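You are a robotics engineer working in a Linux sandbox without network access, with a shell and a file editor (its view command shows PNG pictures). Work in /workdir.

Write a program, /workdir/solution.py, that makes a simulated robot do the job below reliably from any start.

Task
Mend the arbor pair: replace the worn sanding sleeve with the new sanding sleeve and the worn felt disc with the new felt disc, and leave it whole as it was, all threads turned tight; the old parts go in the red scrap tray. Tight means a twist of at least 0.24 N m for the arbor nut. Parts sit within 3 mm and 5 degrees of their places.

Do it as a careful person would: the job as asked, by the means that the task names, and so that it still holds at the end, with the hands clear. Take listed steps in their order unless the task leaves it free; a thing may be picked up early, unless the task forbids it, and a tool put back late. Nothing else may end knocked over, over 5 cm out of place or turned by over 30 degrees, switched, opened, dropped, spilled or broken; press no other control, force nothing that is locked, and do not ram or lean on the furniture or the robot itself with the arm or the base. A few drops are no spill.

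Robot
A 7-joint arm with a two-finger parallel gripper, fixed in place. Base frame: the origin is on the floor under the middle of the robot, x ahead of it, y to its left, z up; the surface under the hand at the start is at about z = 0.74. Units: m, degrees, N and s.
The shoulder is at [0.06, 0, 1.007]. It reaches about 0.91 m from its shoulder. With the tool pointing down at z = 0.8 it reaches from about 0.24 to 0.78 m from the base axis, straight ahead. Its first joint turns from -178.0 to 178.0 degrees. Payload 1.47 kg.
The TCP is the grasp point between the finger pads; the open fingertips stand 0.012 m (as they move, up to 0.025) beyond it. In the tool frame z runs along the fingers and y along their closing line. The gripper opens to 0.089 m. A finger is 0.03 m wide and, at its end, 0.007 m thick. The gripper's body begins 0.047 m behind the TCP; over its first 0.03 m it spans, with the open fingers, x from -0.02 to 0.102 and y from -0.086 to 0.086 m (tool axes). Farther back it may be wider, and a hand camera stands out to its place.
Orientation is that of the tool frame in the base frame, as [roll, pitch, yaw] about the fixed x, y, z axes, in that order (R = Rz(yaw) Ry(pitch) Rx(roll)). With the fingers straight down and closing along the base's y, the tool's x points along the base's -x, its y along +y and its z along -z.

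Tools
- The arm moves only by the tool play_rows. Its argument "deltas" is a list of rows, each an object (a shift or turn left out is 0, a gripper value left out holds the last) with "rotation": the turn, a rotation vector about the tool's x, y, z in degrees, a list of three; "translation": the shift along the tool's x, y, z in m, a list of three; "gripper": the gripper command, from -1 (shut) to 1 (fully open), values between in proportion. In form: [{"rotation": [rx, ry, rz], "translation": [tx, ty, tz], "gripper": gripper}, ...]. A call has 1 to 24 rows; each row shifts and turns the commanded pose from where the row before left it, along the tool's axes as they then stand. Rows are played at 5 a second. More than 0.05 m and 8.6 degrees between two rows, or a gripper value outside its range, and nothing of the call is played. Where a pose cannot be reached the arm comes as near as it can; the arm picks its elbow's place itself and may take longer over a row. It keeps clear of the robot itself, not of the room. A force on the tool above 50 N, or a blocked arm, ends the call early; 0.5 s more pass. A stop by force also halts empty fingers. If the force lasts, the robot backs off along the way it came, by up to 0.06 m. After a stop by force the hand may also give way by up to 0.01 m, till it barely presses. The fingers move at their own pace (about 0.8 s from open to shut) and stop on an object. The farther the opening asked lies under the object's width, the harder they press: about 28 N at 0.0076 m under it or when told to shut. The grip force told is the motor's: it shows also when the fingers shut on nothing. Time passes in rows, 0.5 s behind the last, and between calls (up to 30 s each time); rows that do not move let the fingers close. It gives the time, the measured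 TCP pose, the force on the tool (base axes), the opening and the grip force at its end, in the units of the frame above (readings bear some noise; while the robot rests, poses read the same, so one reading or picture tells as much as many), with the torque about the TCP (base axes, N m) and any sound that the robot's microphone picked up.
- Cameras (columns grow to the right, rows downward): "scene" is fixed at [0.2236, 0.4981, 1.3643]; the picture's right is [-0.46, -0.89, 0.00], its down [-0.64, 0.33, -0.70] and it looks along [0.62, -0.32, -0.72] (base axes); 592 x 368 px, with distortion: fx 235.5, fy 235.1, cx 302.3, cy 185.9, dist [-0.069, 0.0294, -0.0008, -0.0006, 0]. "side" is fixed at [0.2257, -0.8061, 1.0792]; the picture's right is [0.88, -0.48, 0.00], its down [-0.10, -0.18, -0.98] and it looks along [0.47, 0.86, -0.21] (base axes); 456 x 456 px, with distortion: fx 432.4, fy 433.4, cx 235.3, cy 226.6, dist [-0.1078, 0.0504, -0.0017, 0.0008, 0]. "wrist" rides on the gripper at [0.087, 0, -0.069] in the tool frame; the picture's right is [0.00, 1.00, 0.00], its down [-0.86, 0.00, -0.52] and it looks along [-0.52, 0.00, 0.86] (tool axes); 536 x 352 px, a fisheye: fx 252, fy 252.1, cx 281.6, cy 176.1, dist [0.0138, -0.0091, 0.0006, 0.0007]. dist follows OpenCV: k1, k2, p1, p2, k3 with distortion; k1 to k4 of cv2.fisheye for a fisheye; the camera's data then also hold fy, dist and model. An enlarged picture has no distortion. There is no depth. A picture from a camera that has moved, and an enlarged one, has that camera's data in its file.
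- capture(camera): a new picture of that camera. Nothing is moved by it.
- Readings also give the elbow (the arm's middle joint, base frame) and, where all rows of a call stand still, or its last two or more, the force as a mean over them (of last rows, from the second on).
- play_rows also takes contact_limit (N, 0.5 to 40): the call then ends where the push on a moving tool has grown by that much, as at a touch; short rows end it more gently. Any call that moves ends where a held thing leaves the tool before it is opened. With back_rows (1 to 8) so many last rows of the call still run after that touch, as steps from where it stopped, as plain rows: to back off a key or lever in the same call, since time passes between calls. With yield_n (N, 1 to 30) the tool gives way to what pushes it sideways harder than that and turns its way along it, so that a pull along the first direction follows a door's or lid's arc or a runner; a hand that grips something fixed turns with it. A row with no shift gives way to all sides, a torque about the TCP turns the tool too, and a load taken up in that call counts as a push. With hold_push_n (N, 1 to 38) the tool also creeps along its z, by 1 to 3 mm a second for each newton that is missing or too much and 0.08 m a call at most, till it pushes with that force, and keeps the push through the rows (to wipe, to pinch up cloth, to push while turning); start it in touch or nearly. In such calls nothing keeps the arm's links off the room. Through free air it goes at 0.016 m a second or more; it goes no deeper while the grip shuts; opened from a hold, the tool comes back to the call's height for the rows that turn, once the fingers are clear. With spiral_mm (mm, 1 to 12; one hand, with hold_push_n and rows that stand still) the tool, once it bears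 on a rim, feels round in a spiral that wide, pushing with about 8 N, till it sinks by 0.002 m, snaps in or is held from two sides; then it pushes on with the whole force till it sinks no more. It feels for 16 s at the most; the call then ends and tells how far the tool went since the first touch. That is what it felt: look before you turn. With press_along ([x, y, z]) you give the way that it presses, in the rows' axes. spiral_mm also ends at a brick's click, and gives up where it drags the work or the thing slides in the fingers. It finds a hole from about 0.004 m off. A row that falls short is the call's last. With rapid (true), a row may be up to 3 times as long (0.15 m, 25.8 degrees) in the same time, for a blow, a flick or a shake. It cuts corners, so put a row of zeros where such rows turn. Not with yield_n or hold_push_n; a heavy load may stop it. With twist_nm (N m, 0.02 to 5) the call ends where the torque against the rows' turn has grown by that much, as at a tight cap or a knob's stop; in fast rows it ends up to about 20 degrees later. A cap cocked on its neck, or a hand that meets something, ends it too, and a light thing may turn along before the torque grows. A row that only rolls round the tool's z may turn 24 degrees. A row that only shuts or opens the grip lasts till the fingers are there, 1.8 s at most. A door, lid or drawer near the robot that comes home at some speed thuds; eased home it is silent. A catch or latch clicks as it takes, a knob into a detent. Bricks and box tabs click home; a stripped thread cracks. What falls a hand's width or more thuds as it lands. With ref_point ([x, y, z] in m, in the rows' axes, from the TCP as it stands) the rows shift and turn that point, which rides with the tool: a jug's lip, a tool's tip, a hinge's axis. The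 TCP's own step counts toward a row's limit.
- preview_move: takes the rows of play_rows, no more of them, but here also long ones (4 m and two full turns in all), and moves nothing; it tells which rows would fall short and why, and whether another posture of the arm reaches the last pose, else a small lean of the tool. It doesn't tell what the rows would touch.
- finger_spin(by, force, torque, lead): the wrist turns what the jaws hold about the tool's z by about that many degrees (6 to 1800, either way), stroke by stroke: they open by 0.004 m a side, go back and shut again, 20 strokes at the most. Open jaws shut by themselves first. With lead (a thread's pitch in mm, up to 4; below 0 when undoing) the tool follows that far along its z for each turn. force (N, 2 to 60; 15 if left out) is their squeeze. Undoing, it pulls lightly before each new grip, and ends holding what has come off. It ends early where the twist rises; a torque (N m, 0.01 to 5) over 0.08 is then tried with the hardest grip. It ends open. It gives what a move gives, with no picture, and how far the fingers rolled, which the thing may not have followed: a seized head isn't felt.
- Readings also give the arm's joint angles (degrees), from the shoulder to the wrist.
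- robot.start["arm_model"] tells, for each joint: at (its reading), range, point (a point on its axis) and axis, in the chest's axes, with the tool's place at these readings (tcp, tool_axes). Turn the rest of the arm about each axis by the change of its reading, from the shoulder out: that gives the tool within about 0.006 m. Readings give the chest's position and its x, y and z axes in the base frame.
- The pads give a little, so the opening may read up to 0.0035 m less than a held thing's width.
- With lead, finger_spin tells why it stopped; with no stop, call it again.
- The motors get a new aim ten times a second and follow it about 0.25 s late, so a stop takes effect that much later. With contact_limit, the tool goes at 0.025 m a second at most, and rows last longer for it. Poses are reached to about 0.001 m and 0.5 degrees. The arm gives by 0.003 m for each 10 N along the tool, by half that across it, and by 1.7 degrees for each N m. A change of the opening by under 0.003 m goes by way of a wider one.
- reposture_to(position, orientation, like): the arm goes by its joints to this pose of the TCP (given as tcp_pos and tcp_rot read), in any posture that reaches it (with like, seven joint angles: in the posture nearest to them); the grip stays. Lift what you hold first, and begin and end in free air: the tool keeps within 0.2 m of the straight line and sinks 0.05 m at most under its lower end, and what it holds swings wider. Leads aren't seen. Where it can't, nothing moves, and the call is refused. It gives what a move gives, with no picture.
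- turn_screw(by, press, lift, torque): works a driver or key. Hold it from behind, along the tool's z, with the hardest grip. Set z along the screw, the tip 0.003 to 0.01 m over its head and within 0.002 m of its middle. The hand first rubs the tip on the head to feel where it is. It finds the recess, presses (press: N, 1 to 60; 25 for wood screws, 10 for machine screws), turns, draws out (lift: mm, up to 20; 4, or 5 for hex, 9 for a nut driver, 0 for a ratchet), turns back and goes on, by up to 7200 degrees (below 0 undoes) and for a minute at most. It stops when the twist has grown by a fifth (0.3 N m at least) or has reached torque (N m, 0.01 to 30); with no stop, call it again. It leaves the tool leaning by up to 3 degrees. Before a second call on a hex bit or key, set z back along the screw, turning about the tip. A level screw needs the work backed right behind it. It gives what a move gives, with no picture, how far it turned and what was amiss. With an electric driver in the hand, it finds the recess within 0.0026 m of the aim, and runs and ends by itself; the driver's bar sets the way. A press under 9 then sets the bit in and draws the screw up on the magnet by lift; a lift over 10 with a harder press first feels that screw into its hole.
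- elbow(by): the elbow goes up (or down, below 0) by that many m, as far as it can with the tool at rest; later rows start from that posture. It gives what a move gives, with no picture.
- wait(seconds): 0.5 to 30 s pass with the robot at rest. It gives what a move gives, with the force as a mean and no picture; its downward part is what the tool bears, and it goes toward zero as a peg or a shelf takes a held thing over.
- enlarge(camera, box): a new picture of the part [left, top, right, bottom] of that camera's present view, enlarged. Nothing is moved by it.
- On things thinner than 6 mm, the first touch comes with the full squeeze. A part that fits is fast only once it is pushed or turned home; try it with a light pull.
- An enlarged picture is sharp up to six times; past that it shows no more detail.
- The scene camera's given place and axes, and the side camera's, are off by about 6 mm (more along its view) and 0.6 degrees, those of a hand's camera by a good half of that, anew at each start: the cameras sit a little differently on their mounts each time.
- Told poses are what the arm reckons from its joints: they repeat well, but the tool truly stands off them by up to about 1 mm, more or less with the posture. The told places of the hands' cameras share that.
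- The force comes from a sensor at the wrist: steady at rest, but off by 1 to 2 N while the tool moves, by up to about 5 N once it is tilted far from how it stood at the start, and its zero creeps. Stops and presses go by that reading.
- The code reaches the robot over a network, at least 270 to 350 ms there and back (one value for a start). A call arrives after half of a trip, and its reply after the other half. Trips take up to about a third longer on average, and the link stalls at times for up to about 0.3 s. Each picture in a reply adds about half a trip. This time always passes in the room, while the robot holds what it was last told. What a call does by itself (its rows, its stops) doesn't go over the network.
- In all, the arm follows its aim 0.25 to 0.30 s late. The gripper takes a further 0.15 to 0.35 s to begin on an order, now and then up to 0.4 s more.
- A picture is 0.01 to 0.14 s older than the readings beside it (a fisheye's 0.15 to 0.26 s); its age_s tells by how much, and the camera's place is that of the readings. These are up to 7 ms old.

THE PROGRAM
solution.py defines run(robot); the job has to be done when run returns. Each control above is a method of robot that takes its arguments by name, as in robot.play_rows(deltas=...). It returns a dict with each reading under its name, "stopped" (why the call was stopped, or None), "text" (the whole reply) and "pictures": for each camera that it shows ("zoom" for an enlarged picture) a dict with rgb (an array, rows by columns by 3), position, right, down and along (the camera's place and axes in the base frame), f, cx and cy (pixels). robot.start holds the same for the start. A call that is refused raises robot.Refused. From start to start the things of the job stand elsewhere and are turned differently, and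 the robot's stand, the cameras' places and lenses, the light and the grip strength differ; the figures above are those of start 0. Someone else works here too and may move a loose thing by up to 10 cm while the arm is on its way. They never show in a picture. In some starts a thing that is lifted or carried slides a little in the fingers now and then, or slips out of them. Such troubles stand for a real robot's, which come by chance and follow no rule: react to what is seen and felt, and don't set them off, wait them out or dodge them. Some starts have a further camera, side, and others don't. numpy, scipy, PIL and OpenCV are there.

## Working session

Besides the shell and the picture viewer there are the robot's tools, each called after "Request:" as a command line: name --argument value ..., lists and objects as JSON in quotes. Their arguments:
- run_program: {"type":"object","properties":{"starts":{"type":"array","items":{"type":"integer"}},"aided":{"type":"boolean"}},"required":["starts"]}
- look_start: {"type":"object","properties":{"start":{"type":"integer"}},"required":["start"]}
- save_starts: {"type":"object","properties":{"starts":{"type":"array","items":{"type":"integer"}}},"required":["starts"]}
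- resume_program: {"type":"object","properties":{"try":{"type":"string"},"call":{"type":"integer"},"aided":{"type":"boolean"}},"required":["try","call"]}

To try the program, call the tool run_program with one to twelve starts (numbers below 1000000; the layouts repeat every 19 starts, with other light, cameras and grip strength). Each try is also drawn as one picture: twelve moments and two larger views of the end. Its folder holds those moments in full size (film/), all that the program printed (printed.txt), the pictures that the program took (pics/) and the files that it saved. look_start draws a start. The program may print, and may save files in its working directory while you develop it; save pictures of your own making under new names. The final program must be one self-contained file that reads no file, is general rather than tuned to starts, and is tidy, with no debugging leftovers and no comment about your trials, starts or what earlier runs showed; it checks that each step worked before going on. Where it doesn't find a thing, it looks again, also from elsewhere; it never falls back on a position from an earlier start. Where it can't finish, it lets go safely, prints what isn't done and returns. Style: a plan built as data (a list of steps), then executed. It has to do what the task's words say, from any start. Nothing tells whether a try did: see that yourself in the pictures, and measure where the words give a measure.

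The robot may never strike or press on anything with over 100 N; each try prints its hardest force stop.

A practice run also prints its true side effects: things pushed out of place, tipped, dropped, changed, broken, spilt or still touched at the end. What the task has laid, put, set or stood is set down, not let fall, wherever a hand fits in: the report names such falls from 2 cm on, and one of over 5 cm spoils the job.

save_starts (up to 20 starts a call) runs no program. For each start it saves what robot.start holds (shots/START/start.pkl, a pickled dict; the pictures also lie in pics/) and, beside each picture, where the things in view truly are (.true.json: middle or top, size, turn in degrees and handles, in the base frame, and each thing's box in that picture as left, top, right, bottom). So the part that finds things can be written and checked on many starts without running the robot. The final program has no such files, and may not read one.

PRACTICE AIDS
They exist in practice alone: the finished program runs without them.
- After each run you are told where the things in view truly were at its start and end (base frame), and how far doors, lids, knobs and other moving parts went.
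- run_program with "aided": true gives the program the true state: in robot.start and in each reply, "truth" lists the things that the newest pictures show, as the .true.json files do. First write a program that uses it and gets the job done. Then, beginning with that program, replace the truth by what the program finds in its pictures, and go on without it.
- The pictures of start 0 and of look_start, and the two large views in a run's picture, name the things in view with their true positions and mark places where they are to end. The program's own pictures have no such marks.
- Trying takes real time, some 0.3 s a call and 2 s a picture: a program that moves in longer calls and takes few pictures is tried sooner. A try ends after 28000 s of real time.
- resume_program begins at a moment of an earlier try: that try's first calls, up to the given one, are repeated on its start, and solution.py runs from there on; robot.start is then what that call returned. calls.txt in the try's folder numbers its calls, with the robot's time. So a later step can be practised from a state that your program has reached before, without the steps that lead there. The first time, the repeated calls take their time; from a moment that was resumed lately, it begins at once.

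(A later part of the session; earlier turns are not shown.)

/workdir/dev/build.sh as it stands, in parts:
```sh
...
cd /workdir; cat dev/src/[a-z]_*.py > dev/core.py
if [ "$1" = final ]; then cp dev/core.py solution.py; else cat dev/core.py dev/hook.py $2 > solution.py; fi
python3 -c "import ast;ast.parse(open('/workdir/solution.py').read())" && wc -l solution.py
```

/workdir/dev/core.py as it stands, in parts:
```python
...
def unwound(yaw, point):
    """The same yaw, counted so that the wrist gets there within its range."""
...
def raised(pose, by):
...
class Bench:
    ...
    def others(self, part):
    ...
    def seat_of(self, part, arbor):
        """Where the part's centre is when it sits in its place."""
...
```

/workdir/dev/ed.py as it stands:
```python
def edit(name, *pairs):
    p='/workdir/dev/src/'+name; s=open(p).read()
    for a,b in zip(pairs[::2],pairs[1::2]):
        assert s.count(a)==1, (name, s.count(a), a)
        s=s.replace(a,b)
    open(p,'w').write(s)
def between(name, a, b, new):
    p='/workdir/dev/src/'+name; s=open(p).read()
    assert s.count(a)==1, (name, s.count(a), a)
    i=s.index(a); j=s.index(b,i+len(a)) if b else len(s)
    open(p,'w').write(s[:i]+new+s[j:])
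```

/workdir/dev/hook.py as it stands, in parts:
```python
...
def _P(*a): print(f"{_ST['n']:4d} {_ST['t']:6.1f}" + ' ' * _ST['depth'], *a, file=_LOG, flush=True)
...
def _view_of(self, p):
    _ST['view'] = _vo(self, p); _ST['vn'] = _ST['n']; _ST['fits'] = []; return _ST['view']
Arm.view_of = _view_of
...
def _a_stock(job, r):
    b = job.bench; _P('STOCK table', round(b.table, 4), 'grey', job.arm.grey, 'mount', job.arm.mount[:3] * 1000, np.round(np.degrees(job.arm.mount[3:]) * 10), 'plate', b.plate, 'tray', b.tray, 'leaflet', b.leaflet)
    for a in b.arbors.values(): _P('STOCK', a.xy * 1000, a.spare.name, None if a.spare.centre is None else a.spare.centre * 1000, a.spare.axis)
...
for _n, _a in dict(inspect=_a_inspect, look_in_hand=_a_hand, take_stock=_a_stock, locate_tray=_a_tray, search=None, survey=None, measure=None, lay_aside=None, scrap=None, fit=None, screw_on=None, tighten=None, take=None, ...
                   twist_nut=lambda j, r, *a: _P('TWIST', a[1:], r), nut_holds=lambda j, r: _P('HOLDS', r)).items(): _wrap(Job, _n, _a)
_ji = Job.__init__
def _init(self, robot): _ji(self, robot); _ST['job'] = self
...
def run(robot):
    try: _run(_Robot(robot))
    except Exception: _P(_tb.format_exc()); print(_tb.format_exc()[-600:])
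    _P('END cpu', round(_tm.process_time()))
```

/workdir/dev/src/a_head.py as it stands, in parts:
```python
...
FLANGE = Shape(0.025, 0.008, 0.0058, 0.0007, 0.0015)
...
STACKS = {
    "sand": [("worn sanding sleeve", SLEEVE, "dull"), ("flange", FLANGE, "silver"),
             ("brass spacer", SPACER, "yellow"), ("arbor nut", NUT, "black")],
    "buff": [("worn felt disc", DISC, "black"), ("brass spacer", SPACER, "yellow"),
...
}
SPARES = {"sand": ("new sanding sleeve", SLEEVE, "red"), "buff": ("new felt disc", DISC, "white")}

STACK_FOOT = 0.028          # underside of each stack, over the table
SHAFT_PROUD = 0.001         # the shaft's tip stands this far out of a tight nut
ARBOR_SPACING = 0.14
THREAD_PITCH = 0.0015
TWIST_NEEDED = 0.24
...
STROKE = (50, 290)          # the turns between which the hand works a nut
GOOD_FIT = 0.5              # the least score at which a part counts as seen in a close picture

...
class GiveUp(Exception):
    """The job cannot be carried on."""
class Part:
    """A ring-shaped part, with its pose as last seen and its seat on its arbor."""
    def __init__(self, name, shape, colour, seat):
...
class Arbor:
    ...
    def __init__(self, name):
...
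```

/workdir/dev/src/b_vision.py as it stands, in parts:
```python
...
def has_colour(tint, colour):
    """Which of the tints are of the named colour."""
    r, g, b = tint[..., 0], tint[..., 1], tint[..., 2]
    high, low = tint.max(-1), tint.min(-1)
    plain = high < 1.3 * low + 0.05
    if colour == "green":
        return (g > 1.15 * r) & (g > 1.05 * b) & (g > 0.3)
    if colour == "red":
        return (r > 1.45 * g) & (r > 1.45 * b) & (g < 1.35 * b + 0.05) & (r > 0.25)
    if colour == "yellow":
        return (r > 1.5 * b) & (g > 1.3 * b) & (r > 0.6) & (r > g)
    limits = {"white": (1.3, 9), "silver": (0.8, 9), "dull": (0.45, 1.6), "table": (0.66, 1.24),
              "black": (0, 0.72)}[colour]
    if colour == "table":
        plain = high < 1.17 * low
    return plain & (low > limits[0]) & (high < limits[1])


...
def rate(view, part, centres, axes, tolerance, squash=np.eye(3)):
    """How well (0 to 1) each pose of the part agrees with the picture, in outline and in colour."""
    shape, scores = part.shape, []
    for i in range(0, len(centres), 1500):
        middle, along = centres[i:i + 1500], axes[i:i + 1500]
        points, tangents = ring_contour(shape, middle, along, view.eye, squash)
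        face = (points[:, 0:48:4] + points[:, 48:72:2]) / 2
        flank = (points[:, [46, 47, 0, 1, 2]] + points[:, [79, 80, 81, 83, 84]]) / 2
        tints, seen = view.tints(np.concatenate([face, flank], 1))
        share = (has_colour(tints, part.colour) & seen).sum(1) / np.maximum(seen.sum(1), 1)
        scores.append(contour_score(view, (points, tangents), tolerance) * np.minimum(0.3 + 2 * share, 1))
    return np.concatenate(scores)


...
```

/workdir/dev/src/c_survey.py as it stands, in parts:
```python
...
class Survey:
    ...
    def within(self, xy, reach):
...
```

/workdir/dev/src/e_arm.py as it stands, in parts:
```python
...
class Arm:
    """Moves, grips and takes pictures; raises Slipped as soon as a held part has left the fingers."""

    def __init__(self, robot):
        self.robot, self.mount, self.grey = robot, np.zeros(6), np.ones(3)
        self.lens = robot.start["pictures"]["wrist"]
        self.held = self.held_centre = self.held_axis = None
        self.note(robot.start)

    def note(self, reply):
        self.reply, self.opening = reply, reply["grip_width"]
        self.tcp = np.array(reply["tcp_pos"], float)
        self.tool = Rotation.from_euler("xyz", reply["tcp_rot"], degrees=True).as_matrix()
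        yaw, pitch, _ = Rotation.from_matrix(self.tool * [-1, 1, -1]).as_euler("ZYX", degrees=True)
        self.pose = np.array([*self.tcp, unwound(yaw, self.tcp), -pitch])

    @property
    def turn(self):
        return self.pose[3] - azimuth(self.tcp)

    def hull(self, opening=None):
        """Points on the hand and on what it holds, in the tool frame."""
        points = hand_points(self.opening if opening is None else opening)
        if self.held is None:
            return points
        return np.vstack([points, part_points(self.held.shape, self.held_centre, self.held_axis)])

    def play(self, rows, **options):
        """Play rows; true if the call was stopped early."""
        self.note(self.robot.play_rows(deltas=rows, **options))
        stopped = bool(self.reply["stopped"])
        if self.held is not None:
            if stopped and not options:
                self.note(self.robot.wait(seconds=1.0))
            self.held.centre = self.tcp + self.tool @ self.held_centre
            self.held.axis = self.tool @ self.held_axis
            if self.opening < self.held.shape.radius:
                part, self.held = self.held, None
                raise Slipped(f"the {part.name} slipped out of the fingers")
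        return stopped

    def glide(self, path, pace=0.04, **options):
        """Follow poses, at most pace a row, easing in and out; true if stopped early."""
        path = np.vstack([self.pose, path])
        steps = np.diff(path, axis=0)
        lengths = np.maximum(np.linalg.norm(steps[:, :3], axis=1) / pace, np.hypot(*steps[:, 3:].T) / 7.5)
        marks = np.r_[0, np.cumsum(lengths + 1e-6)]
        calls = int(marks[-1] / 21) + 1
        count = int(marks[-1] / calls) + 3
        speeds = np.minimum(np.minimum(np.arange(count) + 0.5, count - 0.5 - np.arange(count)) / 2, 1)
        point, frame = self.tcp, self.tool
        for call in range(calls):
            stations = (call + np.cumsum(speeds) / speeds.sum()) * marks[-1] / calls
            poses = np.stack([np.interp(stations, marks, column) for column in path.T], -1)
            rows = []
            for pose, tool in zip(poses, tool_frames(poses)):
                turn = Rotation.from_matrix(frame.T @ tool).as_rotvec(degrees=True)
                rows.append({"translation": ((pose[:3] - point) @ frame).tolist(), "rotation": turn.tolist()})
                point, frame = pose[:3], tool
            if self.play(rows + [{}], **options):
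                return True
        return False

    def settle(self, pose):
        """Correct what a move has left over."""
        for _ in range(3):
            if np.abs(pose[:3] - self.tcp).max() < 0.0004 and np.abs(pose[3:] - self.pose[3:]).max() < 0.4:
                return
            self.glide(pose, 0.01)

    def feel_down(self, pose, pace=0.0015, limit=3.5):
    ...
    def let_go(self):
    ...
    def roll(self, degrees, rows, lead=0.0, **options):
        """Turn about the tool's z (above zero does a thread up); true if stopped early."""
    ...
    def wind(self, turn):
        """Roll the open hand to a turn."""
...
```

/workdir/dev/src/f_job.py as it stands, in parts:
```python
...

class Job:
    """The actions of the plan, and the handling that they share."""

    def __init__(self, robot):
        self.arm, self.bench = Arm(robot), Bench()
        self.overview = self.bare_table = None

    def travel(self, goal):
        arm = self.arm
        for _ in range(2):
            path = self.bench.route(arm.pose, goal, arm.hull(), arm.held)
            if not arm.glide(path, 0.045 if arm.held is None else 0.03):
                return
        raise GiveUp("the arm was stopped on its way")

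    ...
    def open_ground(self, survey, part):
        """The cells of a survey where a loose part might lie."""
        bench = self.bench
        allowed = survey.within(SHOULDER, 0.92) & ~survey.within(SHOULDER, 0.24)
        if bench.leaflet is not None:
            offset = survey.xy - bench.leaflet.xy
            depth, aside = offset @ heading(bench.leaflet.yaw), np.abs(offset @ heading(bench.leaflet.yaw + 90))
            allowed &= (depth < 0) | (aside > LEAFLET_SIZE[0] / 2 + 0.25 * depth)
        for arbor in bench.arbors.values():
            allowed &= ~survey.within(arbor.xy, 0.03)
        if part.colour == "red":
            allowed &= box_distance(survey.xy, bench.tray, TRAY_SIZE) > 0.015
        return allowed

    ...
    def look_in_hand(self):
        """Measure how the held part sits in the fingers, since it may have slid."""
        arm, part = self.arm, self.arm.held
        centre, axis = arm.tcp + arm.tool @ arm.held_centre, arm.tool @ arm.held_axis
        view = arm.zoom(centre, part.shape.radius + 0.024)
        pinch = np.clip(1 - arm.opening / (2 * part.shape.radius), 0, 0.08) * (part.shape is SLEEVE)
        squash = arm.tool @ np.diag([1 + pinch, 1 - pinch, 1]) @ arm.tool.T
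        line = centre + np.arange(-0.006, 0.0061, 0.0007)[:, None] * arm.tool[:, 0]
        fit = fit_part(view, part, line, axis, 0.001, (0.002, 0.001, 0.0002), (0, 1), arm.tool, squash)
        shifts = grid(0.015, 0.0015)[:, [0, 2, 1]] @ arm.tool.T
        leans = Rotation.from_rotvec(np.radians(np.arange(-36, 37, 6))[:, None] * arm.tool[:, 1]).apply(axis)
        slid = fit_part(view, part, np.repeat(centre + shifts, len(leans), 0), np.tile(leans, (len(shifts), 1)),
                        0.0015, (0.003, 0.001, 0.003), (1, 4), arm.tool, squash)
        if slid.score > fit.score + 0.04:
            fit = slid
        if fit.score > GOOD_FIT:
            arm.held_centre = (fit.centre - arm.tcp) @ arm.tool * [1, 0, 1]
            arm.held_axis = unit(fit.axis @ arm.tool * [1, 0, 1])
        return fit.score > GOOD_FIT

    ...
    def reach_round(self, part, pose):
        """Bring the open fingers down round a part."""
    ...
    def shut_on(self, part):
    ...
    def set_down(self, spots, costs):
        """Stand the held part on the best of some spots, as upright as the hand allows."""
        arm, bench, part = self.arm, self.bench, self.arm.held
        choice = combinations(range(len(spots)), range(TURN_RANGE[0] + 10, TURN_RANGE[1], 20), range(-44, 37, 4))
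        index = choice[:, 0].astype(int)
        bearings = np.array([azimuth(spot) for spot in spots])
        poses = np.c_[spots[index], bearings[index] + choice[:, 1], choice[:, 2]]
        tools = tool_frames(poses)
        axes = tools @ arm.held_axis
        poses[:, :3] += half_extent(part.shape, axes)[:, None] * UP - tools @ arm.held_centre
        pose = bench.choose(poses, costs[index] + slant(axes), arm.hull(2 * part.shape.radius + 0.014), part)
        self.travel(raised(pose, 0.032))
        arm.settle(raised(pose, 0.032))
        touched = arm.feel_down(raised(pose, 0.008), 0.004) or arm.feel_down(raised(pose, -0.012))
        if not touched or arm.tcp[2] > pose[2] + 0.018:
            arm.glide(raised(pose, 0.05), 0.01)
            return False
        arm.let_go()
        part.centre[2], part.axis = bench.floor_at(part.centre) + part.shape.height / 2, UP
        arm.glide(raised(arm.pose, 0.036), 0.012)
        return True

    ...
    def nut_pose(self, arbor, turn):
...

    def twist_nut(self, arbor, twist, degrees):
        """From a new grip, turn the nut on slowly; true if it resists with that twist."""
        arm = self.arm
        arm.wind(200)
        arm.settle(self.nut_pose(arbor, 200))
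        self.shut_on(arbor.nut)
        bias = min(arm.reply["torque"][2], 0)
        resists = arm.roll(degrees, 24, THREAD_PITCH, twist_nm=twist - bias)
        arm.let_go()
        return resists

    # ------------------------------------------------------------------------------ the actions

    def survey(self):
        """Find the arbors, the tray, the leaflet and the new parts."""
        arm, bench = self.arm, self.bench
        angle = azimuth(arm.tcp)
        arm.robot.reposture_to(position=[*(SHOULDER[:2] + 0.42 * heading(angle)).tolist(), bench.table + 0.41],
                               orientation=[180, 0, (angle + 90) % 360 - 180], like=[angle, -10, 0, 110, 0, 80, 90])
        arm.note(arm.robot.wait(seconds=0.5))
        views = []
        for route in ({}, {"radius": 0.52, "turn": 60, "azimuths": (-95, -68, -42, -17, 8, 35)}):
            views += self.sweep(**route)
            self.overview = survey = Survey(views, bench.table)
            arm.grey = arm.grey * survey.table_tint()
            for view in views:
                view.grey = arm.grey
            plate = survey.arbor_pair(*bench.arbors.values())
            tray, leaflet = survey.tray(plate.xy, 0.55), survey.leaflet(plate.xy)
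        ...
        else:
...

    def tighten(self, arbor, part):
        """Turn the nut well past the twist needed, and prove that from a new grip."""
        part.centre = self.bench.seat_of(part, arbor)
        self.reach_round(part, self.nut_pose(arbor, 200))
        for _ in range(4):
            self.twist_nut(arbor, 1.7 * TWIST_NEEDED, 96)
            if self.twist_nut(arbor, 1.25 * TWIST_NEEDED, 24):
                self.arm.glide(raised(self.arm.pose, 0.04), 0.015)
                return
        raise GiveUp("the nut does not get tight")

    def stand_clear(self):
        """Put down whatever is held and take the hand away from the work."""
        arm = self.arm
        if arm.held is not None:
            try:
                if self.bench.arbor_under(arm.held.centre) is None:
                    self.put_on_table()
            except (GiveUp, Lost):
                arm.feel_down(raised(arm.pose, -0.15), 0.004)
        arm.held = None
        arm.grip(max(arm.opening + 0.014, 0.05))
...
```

View /workdir/dev/m.png

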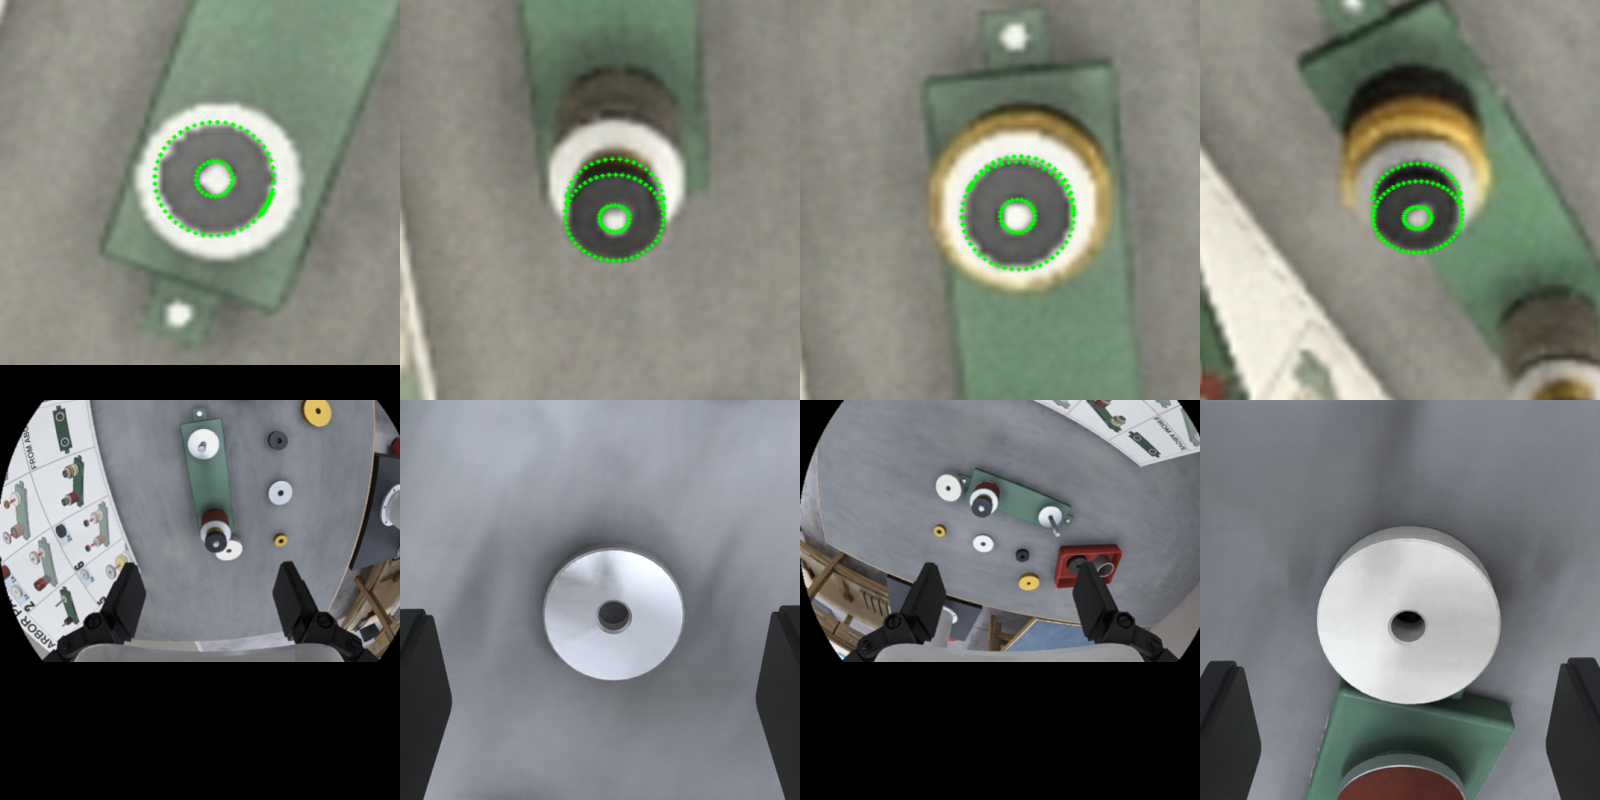

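```bash
cd /workdir/dev/src && python3 - <<'E'
exec(open('/workdir/dev/ed.py').read())
edit('a_head.py','SHAFT_PROUD = 0.001  ','SHAFT_PROUD = 0.0016 ','GOOD_FIT = 0.5 ','GOOD_FIT = 0.55',
'"dull"), ("flange", FLANGE, "silver")','"dull"), ("flange", FLANGE, "pale")','("flange", FLANGE, "silver"),\n','("flange", FLANGE, "pale"),\n','DISC, "white")','DISC, "pale")')
edit('b_vision.py','''    limits = {"white": (1.3, 9), "silver": (0.8, 9), "dull": (0.45, 1.6), "table": (0.66, 1.24),
              "black": (0, 0.72)}[colour]''','''    limits = {"white": (1.3, 9), "pale": (0.7, 9), "dull": (0.4, 1.7), "table": (0.66, 1.24),
              "black": (0, 0.88)}[colour]''',
'''        share = (has_colour(tints, part.colour) & seen).sum(1) / np.maximum(seen.sum(1), 1)
''','''        share = (has_colour(tints, part.colour) & seen).sum(1) / np.maximum(seen.sum(1), 1) if part.colour else 1
''')
between('e_arm.py','    def __init__(self, robot):','    @property','''    def __init__(self, robot):
        self.robot, self.mount, self.grey = robot, np.zeros(6), np.ones(3)
        self.lens = robot.start["pictures"]["wrist"]
        self.held = self.held_centre = self.held_axis = None
        self.note(robot.start)
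        self.reset_aim()

    def note(self, reply):
        self.reply, self.opening = reply, reply["grip_width"]
        self.tcp = np.array(reply["tcp_pos"], float)
        self.tool = Rotation.from_euler("xyz", reply["tcp_rot"], degrees=True).as_matrix()

    def reset_aim(self):
        """Rows count from the commanded pose, which is not told; the aim is an estimate of it."""
        self.aim, self.aim_tool, self.doubt = self.tcp, self.tool, np.ones(2)

    def correct_aim(self, distance):
        """Draw the aim toward the measured pose, which scatters round it (a scalar Kalman filter)."""
        self.doubt += [0.06 + self.doubt[1] * (distance / 0.12) ** 2, 0.04]
        self.doubt = gain = self.doubt / (self.doubt + 1)
        self.aim = self.aim + gain[0] * (self.tcp - self.aim)
        miss = Rotation.from_matrix(self.aim_tool.T @ self.tool).as_rotvec()
        self.aim_tool = self.aim_tool @ Rotation.from_rotvec(gain[1] * miss).as_matrix()

    @property
    def pose(self):
        yaw, pitch, _ = Rotation.from_matrix(self.aim_tool * [-1, 1, -1]).as_euler("ZYX", degrees=True)
        return np.array([*self.aim, unwound(yaw, self.aim), -pitch])

''')
edit('e_arm.py','''        if self.held is not None:
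            if stopped and not options:
                self.note(self.robot.wait(seconds=1.0))
''','''        for row in rows:
            self.aim = self.aim + self.aim_tool @ row.get("translation", np.zeros(3))
            turn = Rotation.from_rotvec(row.get("rotation", np.zeros(3)), degrees=True)
            self.aim_tool = self.aim_tool @ turn.as_matrix()
        if stopped and not options:
            self.note(self.robot.wait(seconds=1.0))
        if stopped or "hold_push_n" in options:
            self.reset_aim()
        if self.held is not None:
''',
'''        point, frame = self.tcp, self.tool
        for call in range(calls):
''','''        for call in range(calls):
''','''            rows = []
''','''            start, point, frame, rows = self.aim, self.aim, self.aim_tool, []
''','''                return True
        return False

    def settle''','''                return True
            self.correct_aim(np.linalg.norm(self.aim - start))
        return False

    def settle''',
'''        for _ in range(3):
            if np.abs(pose[:3] - self.tcp).max() < 0.0004 and np.abs(pose[3:] - self.pose[3:]).max() < 0.4:
                return
            self.glide(pose, 0.01)
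''','''        for _ in range(2):
            if np.any(np.abs(pose - self.pose) > [0.0003, 0.0003, 0.0004, 0.5, 0.3]):
                self.glide(pose, 0.01)
''')
between('f_job.py','    def twist_nut','    # ------------------------------------------------------------------------------ the actions','')
between('f_job.py','    def tighten','    def stand_clear','''    def tighten(self, arbor, part):
        """Turn the nut on in small steps, until it is seen to resist with well over the twist needed."""
        arm, twists = self.arm, [0.0]
        part.centre = self.bench.seat_of(part, arbor)
        self.reach_round(part, self.nut_pose(arbor, 200))
        for _ in range(4):
            zero = arm.reply["torque"][2]
            self.shut_on(part)
            while arm.turn > STROKE[0] and not is_tight(twists):
                arm.roll(5, 2, THREAD_PITCH)
                twists.append(arm.reply["torque"][2] - zero)
            arm.let_go()
            if is_tight(twists):
                break
            arm.wind(200)
        arm.glide(raised(arm.pose, 0.04), 0.015)
        if max(twists) < TWIST_NEEDED:
            raise GiveUp("the nut does not get tight")
        print(f"The nut is tight, at {max(twists):.2f} N m.")

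''')
edit('f_job.py','''class Job:
''','''def is_tight(twists):
    """Whether the twist is ample, or else enough and no longer growing (the fingers skid)."""
    return max(twists) > 1.6 * TWIST_NEEDED or max(twists[:-5], default=0) == max(twists) > 1.25 * TWIST_NEEDED


class Job:
''','''        arm.note(arm.robot.wait(seconds=0.5))
''','''        arm.note(arm.robot.wait(seconds=0.5))
        arm.reset_aim()
''',
'''        arm, part = self.arm, self.arm.held
        centre, axis = arm.tcp''','''        arm = self.arm
        part = Part(arm.held.name, arm.held.shape, None, None)  # any colour: it lies in the hand's shade
        centre, axis = arm.tcp''',
'''            allowed &= ~survey.within(arbor.xy, 0.03)
''','''            allowed &= ~survey.within(arbor.xy, 0.03)
        for other in bench.others(part):
            allowed &= ~survey.within(other.centre, 0.012)
''',
'''        arm.glide(raised(arm.pose, 0.036), 0.012)''','''        arm.glide(raised(arm.pose, 0.036), 0.015)''')
E
cd /workdir; python3 - <<'E'
s=open('dev/hook.py').read()
s=s.replace("twist_nut=lambda j, r, *a: _P('TWIST', a[1:], r), ","")
s=s.replace("_ST['vn'] = _ST['n']","_ST['vn'] = _ST.get('vn', -1) + 1")
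s=s.replace("_ji = Job.__init__","""_ca = Arm.correct_aim
def _correct(self, d):
    print(round(d, 3), *np.round((self.tcp - self.aim) * 1000, 2), *np.round(Rotation.from_matrix(self.tool @ self.aim_tool.T).as_rotvec(degrees=True), 2), *np.round(self.doubt, 2), file=_INN, flush=True); _ca(self, d)
_INN = open('inn.txt', 'w'); Arm.correct_aim = _correct
_ji = Job.__init__""")
s=s.replace("'plate', b.plate, 'tray', b.tray, 'leaflet', b.leaflet","'scores', [x and round(x.score, 2) for x in (b.plate, b.tray, b.leaflet)]")
s=s.replace("_P('END cpu'","_P('END cpu'")
open('dev/hook.py','w').write(s)
E
dev/build.sh; python3 dev/t6.py runs/011_start5 | head -2
```

```text
1473 solution.py
[151.11 148.16 140.09] Spot(xy=array([0.56, 0.01]), yaw=90.0, score=0.4480328857898712)
Spot(xy=array([0.56, 0.01]), yaw=89.8740782514984, score=0.8269448418190053) Spot(xy=array([ 0.46, -0.25]), yaw=99.0, score=0.9865660667419434) Spot(xy=array([0.66, 0.03]), yaw=-0.6902676750679584, score=0.802973747253418)
```

Request:
run_program --starts '[0,2,3,4,5,7,15,17]' --aided true

```text
start 0: the program ran to its end; ended at 1309 s after 572 calls; force stops 0; side effects: none; picture: runs/012_start0/film.png
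truly, at the start (base frame, m): new sanding sleeve middle [0.598, 0.095, 0.759], turned -89.0 degrees; new felt disc middle [0.779, 0.243, 0.748], turned 67.0 degrees; waxed felt disc middle [0.71, -0.06, 0.804], turned -90.0 degrees; flange middle [0.71, 0.08, 0.81], turned -90.0 degrees; brass spacer middle [0.71, 0.08, 0.82], turned -90.0 degrees; flange middle [0.71, -0.06, 0.816], turned -90.0 degrees; brass spacer middle [0.71, -0.06, 0.79], turned -90.0 degrees; arbor nut middle [0.71, 0.08, 0.833], turned -90.0 degrees; arbor nut middle [0.71, -0.06, 0.827], turned -90.0 degrees; worn sanding sleeve middle [0.71, 0.08, 0.787], turned -90.0 degrees; worn felt disc middle [0.71, -0.06, 0.776], turned -90.0 degrees; arbor scrap top [0.693, -0.288, 0.744], turned -98.0 degrees
truly, at the end (base frame, m): new sanding sleeve middle [0.71, 0.08, 0.787], turned -92.0 degrees; new felt disc middle [0.71, -0.06, 0.776], turned -11.0 degrees; waxed felt disc middle [0.71, -0.06, 0.804], turned -90.0 degrees; flange middle [0.71, 0.081, 0.81], turned -93.0 degrees; brass spacer middle [0.71, 0.08, 0.82], turned -92.0 degrees; flange middle [0.71, -0.059, 0.816], turned -90.0 degrees; brass spacer middle [0.711, -0.06, 0.79], turned -91.0 degrees; arbor nut middle [0.71, 0.08, 0.833], turned 28.0 degrees; arbor nut middle [0.71, -0.06, 0.827], turned -60.0 degrees; worn sanding sleeve middle [0.701, -0.241, 0.763], turned -111.0 degrees; worn felt disc middle [0.691, -0.307, 0.752], turned -128.0 degrees; arbor scrap top [0.694, -0.288, 0.744], turned -98.0 degrees; red scrap tray middle [0.694, -0.288, 0.76], turned -98.0 degrees
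The nut is tight, at 0.39 N m.
Trying again: the new felt disc needs a new grip.
Trying again: the brass spacer slipped out of the fingers.
The nut is tight, at 0.39 N m.
Both arbors are mended and tight, and the old parts are in the scrap tray.

start 2: the program ran to its end; ended at 1240 s after 556 calls; force stops 0; side effects: none; picture: runs/012_start2/film.png
truly, at the start (base frame, m): new sanding sleeve middle [0.759, 0.349, 0.759], turned 169.0 degrees; new felt disc middle [0.519, 0.036, 0.748], turned -5.0 degrees; waxed felt disc middle [0.71, -0.11, 0.804], turned -90.0 degrees; flange middle [0.71, 0.03, 0.81], turned -90.0 degrees; brass spacer middle [0.71, 0.03, 0.82], turned -90.0 degrees; flange middle [0.71, -0.11, 0.816], turned -90.0 degrees; brass spacer middle [0.71, -0.11, 0.79], turned -90.0 degrees; arbor nut middle [0.71, 0.03, 0.833], turned -90.0 degrees; arbor nut middle [0.71, -0.11, 0.827], turned -90.0 degrees; worn sanding sleeve middle [0.71, 0.03, 0.787], turned -90.0 degrees; worn felt disc middle [0.71, -0.11, 0.776], turned -90.0 degrees; arbor scrap top [0.638, -0.267, 0.744], turned -115.0 degrees
truly, at the end (base frame, m): new sanding sleeve middle [0.71, 0.03, 0.787], turned 69.0 degrees; new felt disc middle [0.71, -0.11, 0.776], turned -10.0 degrees; waxed felt disc middle [0.71, -0.11, 0.804], turned -90.0 degrees; flange middle [0.709, 0.03, 0.81], turned -92.0 degrees; brass spacer middle [0.709, 0.031, 0.82], turned -92.0 degrees; flange middle [0.71, -0.109, 0.816], turned -90.0 degrees; brass spacer middle [0.71, -0.11, 0.79], turned -90.0 degrees; arbor nut middle [0.71, 0.03, 0.833], turned -91.0 degrees; arbor nut middle [0.71, -0.11, 0.827], turned -59.0 degrees; worn sanding sleeve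 middle [0.619, -0.305, 0.763], turned -119.0 degrees; worn felt disc middle [0.649, -0.244, 0.752], turned -73.0 degrees; arbor scrap top [0.639, -0.267, 0.744], turned -115.0 degrees; red scrap tray middle [0.639, -0.267, 0.76], turned -115.0 degrees
Trying again: the new sanding sleeve needs a new grip.
The nut is tight, at 0.43 N m.
The nut is tight, at 0.40 N m.
Both arbors are mended and tight, and the old parts are in the scrap tray.

start 3: the program ran to its end; ended at 1166 s after 561 calls; force stops 0; side effects: none; picture: runs/012_start3/film.png
truly, at the start (base frame, m): new sanding sleeve middle [0.474, -0.252, 0.759], turned 148.0 degrees; new felt disc middle [0.649, -0.44, 0.748], turned -102.0 degrees; waxed felt disc middle [0.424, -0.509, 0.804], turned -135.0 degrees; flange middle [0.523, -0.41, 0.81], turned -135.0 degrees; brass spacer middle [0.523, -0.41, 0.82], turned -135.0 degrees; flange middle [0.424, -0.509, 0.816], turned -135.0 degrees; arbor nut middle [0.523, -0.41, 0.833], turned -135.0 degrees; arbor nut middle [0.424, -0.509, 0.827], turned -135.0 degrees; worn sanding sleeve middle [0.523, -0.41, 0.787], turned -135.0 degrees; worn felt disc middle [0.424, -0.509, 0.776], turned -135.0 degrees; arbor scrap top [0.339, -0.669, 0.744], turned -118.0 degrees
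truly, at the end (base frame, m): new sanding sleeve middle [0.524, -0.41, 0.787], turned 133.0 degrees; new felt disc middle [0.424, -0.51, 0.776], turned 169.0 degrees; waxed felt disc middle [0.424, -0.51, 0.804], turned -135.0 degrees; flange middle [0.524, -0.411, 0.81], turned -138.0 degrees; brass spacer middle [0.523, -0.41, 0.82], turned -140.0 degrees; flange middle [0.424, -0.51, 0.816], turned -135.0 degrees; arbor nut middle [0.523, -0.41, 0.833], turned -140.0 degrees; arbor nut middle [0.424, -0.509, 0.827], turned -107.0 degrees; worn sanding sleeve middle [0.358, -0.628, 0.763], turned -135.0 degrees; worn felt disc middle [0.328, -0.697, 0.752], turned -80.0 degrees; arbor scrap top [0.339, -0.669, 0.744], turned -118.0 degrees; red scrap tray middle [0.339, -0.669, 0.76], turned -118.0 degrees
The nut is tight, at 0.44 N m.
Trying again: the brass spacer slipped out of the fingers.
Trying again: the new felt disc needs a new grip.
The nut is tight, at 0.50 N m.
Both arbors are mended and tight, and the old parts are in the scrap tray.

start 4: the program ran to its end; ended at 1123 s after 363 calls; force stops 0; side effects: none; picture: runs/012_start4/film.png
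truly, at the start (base frame, m): new sanding sleeve middle [0.686, -0.426, 0.759], turned 177.0 degrees; new felt disc middle [0.587, -0.475, 0.748], turned 9.0 degrees; waxed felt disc middle [0.389, -0.545, 0.804], turned -135.0 degrees; flange middle [0.488, -0.446, 0.81], turned -135.0 degrees; brass spacer middle [0.488, -0.446, 0.82], turned -135.0 degrees; flange middle [0.389, -0.545, 0.816], turned -135.0 degrees; arbor nut middle [0.488, -0.446, 0.833], turned -135.0 degrees; arbor nut middle [0.389, -0.545, 0.827], turned -135.0 degrees; worn sanding sleeve middle [0.488, -0.446, 0.787], turned -135.0 degrees; worn felt disc middle [0.389, -0.545, 0.776], turned -135.0 degrees; arbor scrap top [0.275, -0.669, 0.744], turned -119.0 degrees; red scrap tray middle [0.275, -0.669, 0.76], turned -119.0 degrees
truly, at the end (base frame, m): new sanding sleeve middle [0.614, -0.321, 0.759], turned -104.0 degrees; new felt disc middle [0.587, -0.475, 0.748], turned 9.0 degrees; waxed felt disc middle [0.389, -0.545, 0.804], turned -135.0 degrees; flange middle [0.44, -0.301, 0.744], turned -129.0 degrees; brass spacer middle [0.528, -0.305, 0.746], turned -123.0 degrees; flange middle [0.389, -0.545, 0.816], turned -135.0 degrees; arbor nut middle [0.38, -0.37, 0.747], turned -95.0 degrees; arbor nut middle [0.389, -0.545, 0.827], turned -135.0 degrees; worn sanding sleeve middle [0.293, -0.629, 0.763], turned -119.0 degrees; worn felt disc middle [0.389, -0.545, 0.776], turned -135.0 degrees; arbor scrap top [0.275, -0.67, 0.744], turned -119.0 degrees
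Trying again: the new sanding sleeve needs a new grip.
Trying again: the new sanding sleeve needs a new grip.
Trying again: the new sanding sleeve needs a new grip.
Trying again: the new sanding sleeve needs a new grip.
Trying again: the new sanding sleeve needs a new grip.
Trying again: the new sanding sleeve needs a new grip.
Trying again: the new sanding sleeve needs a new grip.
Stopping: the new sanding sleeve could not be put in its place. Not done: fit the new sanding sleeve (sand arbor); fit the flange (sand arbor); fit the brass spacer (sand arbor); screw on the arbor nut (sand arbor); tighten the arbor nut (sand arbor); lay aside the arbor nut (buff arbor); lay aside the flange (buff arbor); lay aside the waxed felt disc (buff arbor); lay aside the brass spacer (buff arbor); scrap the worn felt disc (buff arbor); fit the new felt disc (buff arbor); fit the brass spacer (buff arbor); fit the waxed felt disc (buff arbor); fit the flange (buff arbor); screw on the arbor nut (buff arbor); tighten the arbor nut (buff arbor).

start 5: the program ran to its end; ended at 1233 s after 555 calls; force stops 0; side effects: none; picture: runs/012_start5/film.png
truly, at the start (base frame, m): new sanding sleeve middle [0.447, 0.009, 0.759], turned -62.0 degrees; new felt disc middle [0.525, 0.282, 0.748], turned -93.0 degrees; waxed felt disc middle [0.56, -0.06, 0.804], turned -90.0 degrees; flange middle [0.56, 0.08, 0.81], turned -90.0 degrees; brass spacer middle [0.56, 0.08, 0.82], turned -90.0 degrees; flange middle [0.56, -0.06, 0.816], turned -90.0 degrees; brass spacer middle [0.56, -0.06, 0.79], turned -90.0 degrees; arbor nut middle [0.56, 0.08, 0.833], turned -90.0 degrees; arbor nut middle [0.56, -0.06, 0.827], turned -90.0 degrees; worn sanding sleeve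 middle [0.56, 0.08, 0.787], turned -90.0 degrees; worn felt disc middle [0.56, -0.06, 0.776], turned -90.0 degrees; arbor scrap top [0.463, -0.25, 0.744], turned -82.0 degrees; red scrap tray middle [0.463, -0.25, 0.76], turned -82.0 degrees
truly, at the end (base frame, m): new sanding sleeve middle [0.56, 0.08, 0.787], turned -44.0 degrees; new felt disc middle [0.56, -0.06, 0.776], turned -124.0 degrees; waxed felt disc middle [0.56, -0.061, 0.804], turned -78.0 degrees; flange middle [0.56, 0.079, 0.81], turned -92.0 degrees; brass spacer middle [0.56, 0.079, 0.82], turned -92.0 degrees; flange middle [0.561, -0.06, 0.816], turned -90.0 degrees; brass spacer middle [0.56, -0.061, 0.79], turned -90.0 degrees; arbor nut middle [0.56, 0.08, 0.833], turned 15.0 degrees; arbor nut middle [0.56, -0.06, 0.827], turned -60.0 degrees; worn sanding sleeve middle [0.46, -0.206, 0.763], turned -97.0 degrees; worn felt disc middle [0.471, -0.277, 0.752], turned -124.0 degrees; arbor scrap top [0.463, -0.25, 0.744], turned -82.0 degrees; leaflet middle [0.755, 0.024, 0.873], turned -91.0 degrees; red scrap tray middle [0.463, -0.25, 0.76], turned -82.0 degrees
Trying again: the brass spacer slipped out of the fingers.
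The nut is tight, at 0.39 N m.
The nut is tight, at 0.45 N m.
Both arbors are mended and tight, and the old parts are in the scrap tray.

start 7: the program ran to its end; ended at 1374 s after 422 calls; force stops 0; side effects: arbor sleeve broken; picture: runs/012_start7/film.png
truly, at the start (base frame, m): new sanding sleeve middle [0.571, -0.432, 0.759], turned -81.0 degrees; new felt disc middle [0.362, -0.46, 0.748], turned 47.0 degrees; waxed felt disc middle [0.353, -0.58, 0.804], turned -135.0 degrees; flange middle [0.452, -0.481, 0.81], turned -135.0 degrees; brass spacer middle [0.452, -0.481, 0.82], turned -135.0 degrees; flange middle [0.353, -0.58, 0.816], turned -135.0 degrees; brass spacer middle [0.353, -0.58, 0.79], turned -135.0 degrees; arbor nut middle [0.452, -0.481, 0.833], turned -135.0 degrees; arbor nut middle [0.353, -0.58, 0.827], turned -135.0 degrees; worn sanding sleeve middle [0.452, -0.481, 0.787], turned -135.0 degrees; worn felt disc middle [0.353, -0.58, 0.776], turned -135.0 degrees; arbor scrap top [0.203, -0.68, 0.744], turned -127.0 degrees
truly, at the end (base frame, m): new sanding sleeve middle [0.258, -0.479, 0.759], turned -85.0 degrees; new felt disc middle [0.362, -0.46, 0.748], turned 47.0 degrees; waxed felt disc middle [0.353, -0.58, 0.804], turned -135.0 degrees; flange middle [0.3, -0.366, 0.744], turned -147.0 degrees; brass spacer middle [0.508, -0.345, 0.746], turned -64.0 degrees; flange middle [0.353, -0.58, 0.816], turned -135.0 degrees; brass spacer middle [0.353, -0.58, 0.79], turned -135.0 degrees; arbor nut middle [0.388, -0.362, 0.747], turned 148.0 degrees; arbor nut middle [0.353, -0.58, 0.827], turned -135.0 degrees; worn sanding sleeve middle [0.231, -0.644, 0.763], turned -145.0 degrees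; worn felt disc middle [0.353, -0.58, 0.776], turned -135.0 degrees; arbor scrap top [0.203, -0.68, 0.744], turned -127.0 degrees; red scrap tray middle [0.203, -0.68, 0.76], turned -127.0 degrees
Trying again: the brass spacer slipped out of the fingers.
Trying again: the new sanding sleeve needs a new grip.
Trying again: the new sanding sleeve needs a new grip.
Trying again: the new sanding sleeve needs a new grip.
Trying again: the new sanding sleeve needs a new grip.
Trying again: the new sanding sleeve needs a new grip.
Trying again: the new sanding sleeve needs a new grip.
Trying again: the new sanding sleeve needs a new grip.
Stopping: the new sanding sleeve could not be put in its place. Not done: fit the new sanding sleeve (sand arbor); fit the flange (sand arbor); fit the brass spacer (sand arbor); screw on the arbor nut (sand arbor); tighten the arbor nut (sand arbor); lay aside the arbor nut (buff arbor); lay aside the flange (buff arbor); lay aside the waxed felt disc (buff arbor); lay aside the brass spacer (buff arbor); scrap the worn felt disc (buff arbor); fit the new felt disc (buff arbor); fit the brass spacer (buff arbor); fit the waxed felt disc (buff arbor); fit the flange (buff arbor); screw on the arbor nut (buff arbor); tighten the arbor nut (buff arbor).

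start 15: the program ran to its end; ended at 1079 s after 356 calls; force stops 0; side effects: none; picture: runs/012_start15/film.png
truly, at the start (base frame, m): new sanding sleeve middle [0.728, -0.388, 0.759], turned -171.0 degrees; new felt disc middle [0.528, -0.31, 0.748], turned -40.0 degrees; waxed felt disc middle [0.424, -0.58, 0.804], turned -135.0 degrees; flange middle [0.523, -0.481, 0.81], turned -135.0 degrees; brass spacer middle [0.523, -0.481, 0.82], turned -135.0 degrees; flange middle [0.424, -0.58, 0.816], turned -135.0 degrees; arbor nut middle [0.523, -0.481, 0.833], turned -135.0 degrees; arbor nut middle [0.424, -0.58, 0.827], turned -135.0 degrees; worn sanding sleeve middle [0.523, -0.481, 0.787], turned -135.0 degrees; worn felt disc middle [0.424, -0.58, 0.776], turned -135.0 degrees; arbor scrap top [0.224, -0.709, 0.744], turned -104.0 degrees
truly, at the end (base frame, m): new sanding sleeve middle [0.323, -0.375, 0.759], turned -129.0 degrees; new felt disc middle [0.528, -0.31, 0.748], turned -40.0 degrees; waxed felt disc middle [0.424, -0.58, 0.804], turned -135.0 degrees; flange middle [0.414, -0.309, 0.744], turned -131.0 degrees; brass spacer middle [0.357, -0.457, 0.746], turned -147.0 degrees; flange middle [0.424, -0.58, 0.816], turned -135.0 degrees; arbor nut middle [0.425, -0.402, 0.747], turned -92.0 degrees; arbor nut middle [0.424, -0.58, 0.827], turned -135.0 degrees; worn sanding sleeve middle [0.234, -0.666, 0.763], turned -109.0 degrees; worn felt disc middle [0.424, -0.58, 0.776], turned -135.0 degrees; arbor scrap top [0.224, -0.71, 0.744], turned -104.0 degrees
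Trying again: the fingers did not close round the new sanding sleeve.
Trying again: the new sanding sleeve needs a new grip.
Trying again: the new sanding sleeve needs a new grip.
Trying again: the new sanding sleeve needs a new grip.
Trying again: the new sanding sleeve needs a new grip.
Trying again: the new sanding sleeve needs a new grip.
Trying again: the new sanding sleeve needs a new grip.
Stopping: the new sanding sleeve could not be put in its place. Not done: fit the new sanding sleeve (sand arbor); fit the flange (sand arbor); fit the brass spacer (sand arbor); screw on the arbor nut (sand arbor); tighten the arbor nut (sand arbor); lay aside the arbor nut (buff arbor); lay aside the flange (buff arbor); lay aside the waxed felt disc (buff arbor); lay aside the brass spacer (buff arbor); scrap the worn felt disc (buff arbor); fit the new felt disc (buff arbor); fit the brass spacer (buff arbor); fit the waxed felt disc (buff arbor); fit the flange (buff arbor); screw on the arbor nut (buff arbor); tighten the arbor nut (buff arbor).

start 17: the program ran to its end; ended at 1187 s after 556 calls; force stops 0; side effects: none; picture: runs/012_start17/film.png
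truly, at the start (base frame, m): new sanding sleeve middle [0.564, -0.543, 0.759], turned 110.0 degrees; new felt disc middle [0.686, -0.294, 0.748], turned -77.0 degrees; waxed felt disc middle [0.389, -0.545, 0.804], turned -135.0 degrees; flange middle [0.488, -0.446, 0.81], turned -135.0 degrees; brass spacer middle [0.488, -0.446, 0.82], turned -135.0 degrees; flange middle [0.389, -0.545, 0.816], turned -135.0 degrees; brass spacer middle [0.389, -0.545, 0.79], turned -135.0 degrees; arbor nut middle [0.488, -0.446, 0.833], turned -135.0 degrees; arbor nut middle [0.389, -0.545, 0.827], turned -135.0 degrees; worn sanding sleeve middle [0.488, -0.446, 0.787], turned -135.0 degrees; worn felt disc middle [0.389, -0.545, 0.776], turned -135.0 degrees; arbor scrap top [0.24, -0.729, 0.744], turned -134.0 degrees
truly, at the end (base frame, m): new sanding sleeve middle [0.488, -0.446, 0.787], turned 22.0 degrees; new felt disc middle [0.388, -0.545, 0.776], turned -97.0 degrees; waxed felt disc middle [0.389, -0.544, 0.804], turned -135.0 degrees; flange middle [0.488, -0.446, 0.81], turned -138.0 degrees; brass spacer middle [0.487, -0.446, 0.82], turned -137.0 degrees; flange middle [0.389, -0.544, 0.816], turned -135.0 degrees; brass spacer middle [0.389, -0.545, 0.79], turned -135.0 degrees; arbor nut middle [0.488, -0.446, 0.833], turned 105.0 degrees; arbor nut middle [0.389, -0.545, 0.827], turned 137.0 degrees; worn sanding sleeve middle [0.267, -0.696, 0.763], turned -123.0 degrees; worn felt disc middle [0.221, -0.749, 0.752], turned -108.0 degrees; arbor scrap top [0.24, -0.729, 0.744], turned -134.0 degrees
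Trying again: the new sanding sleeve needs a new grip.
The nut is tight, at 0.39 N m.
The nut is tight, at 0.40 N m.
Both arbors are mended and tight, and the old parts are in the scrap tray.
```

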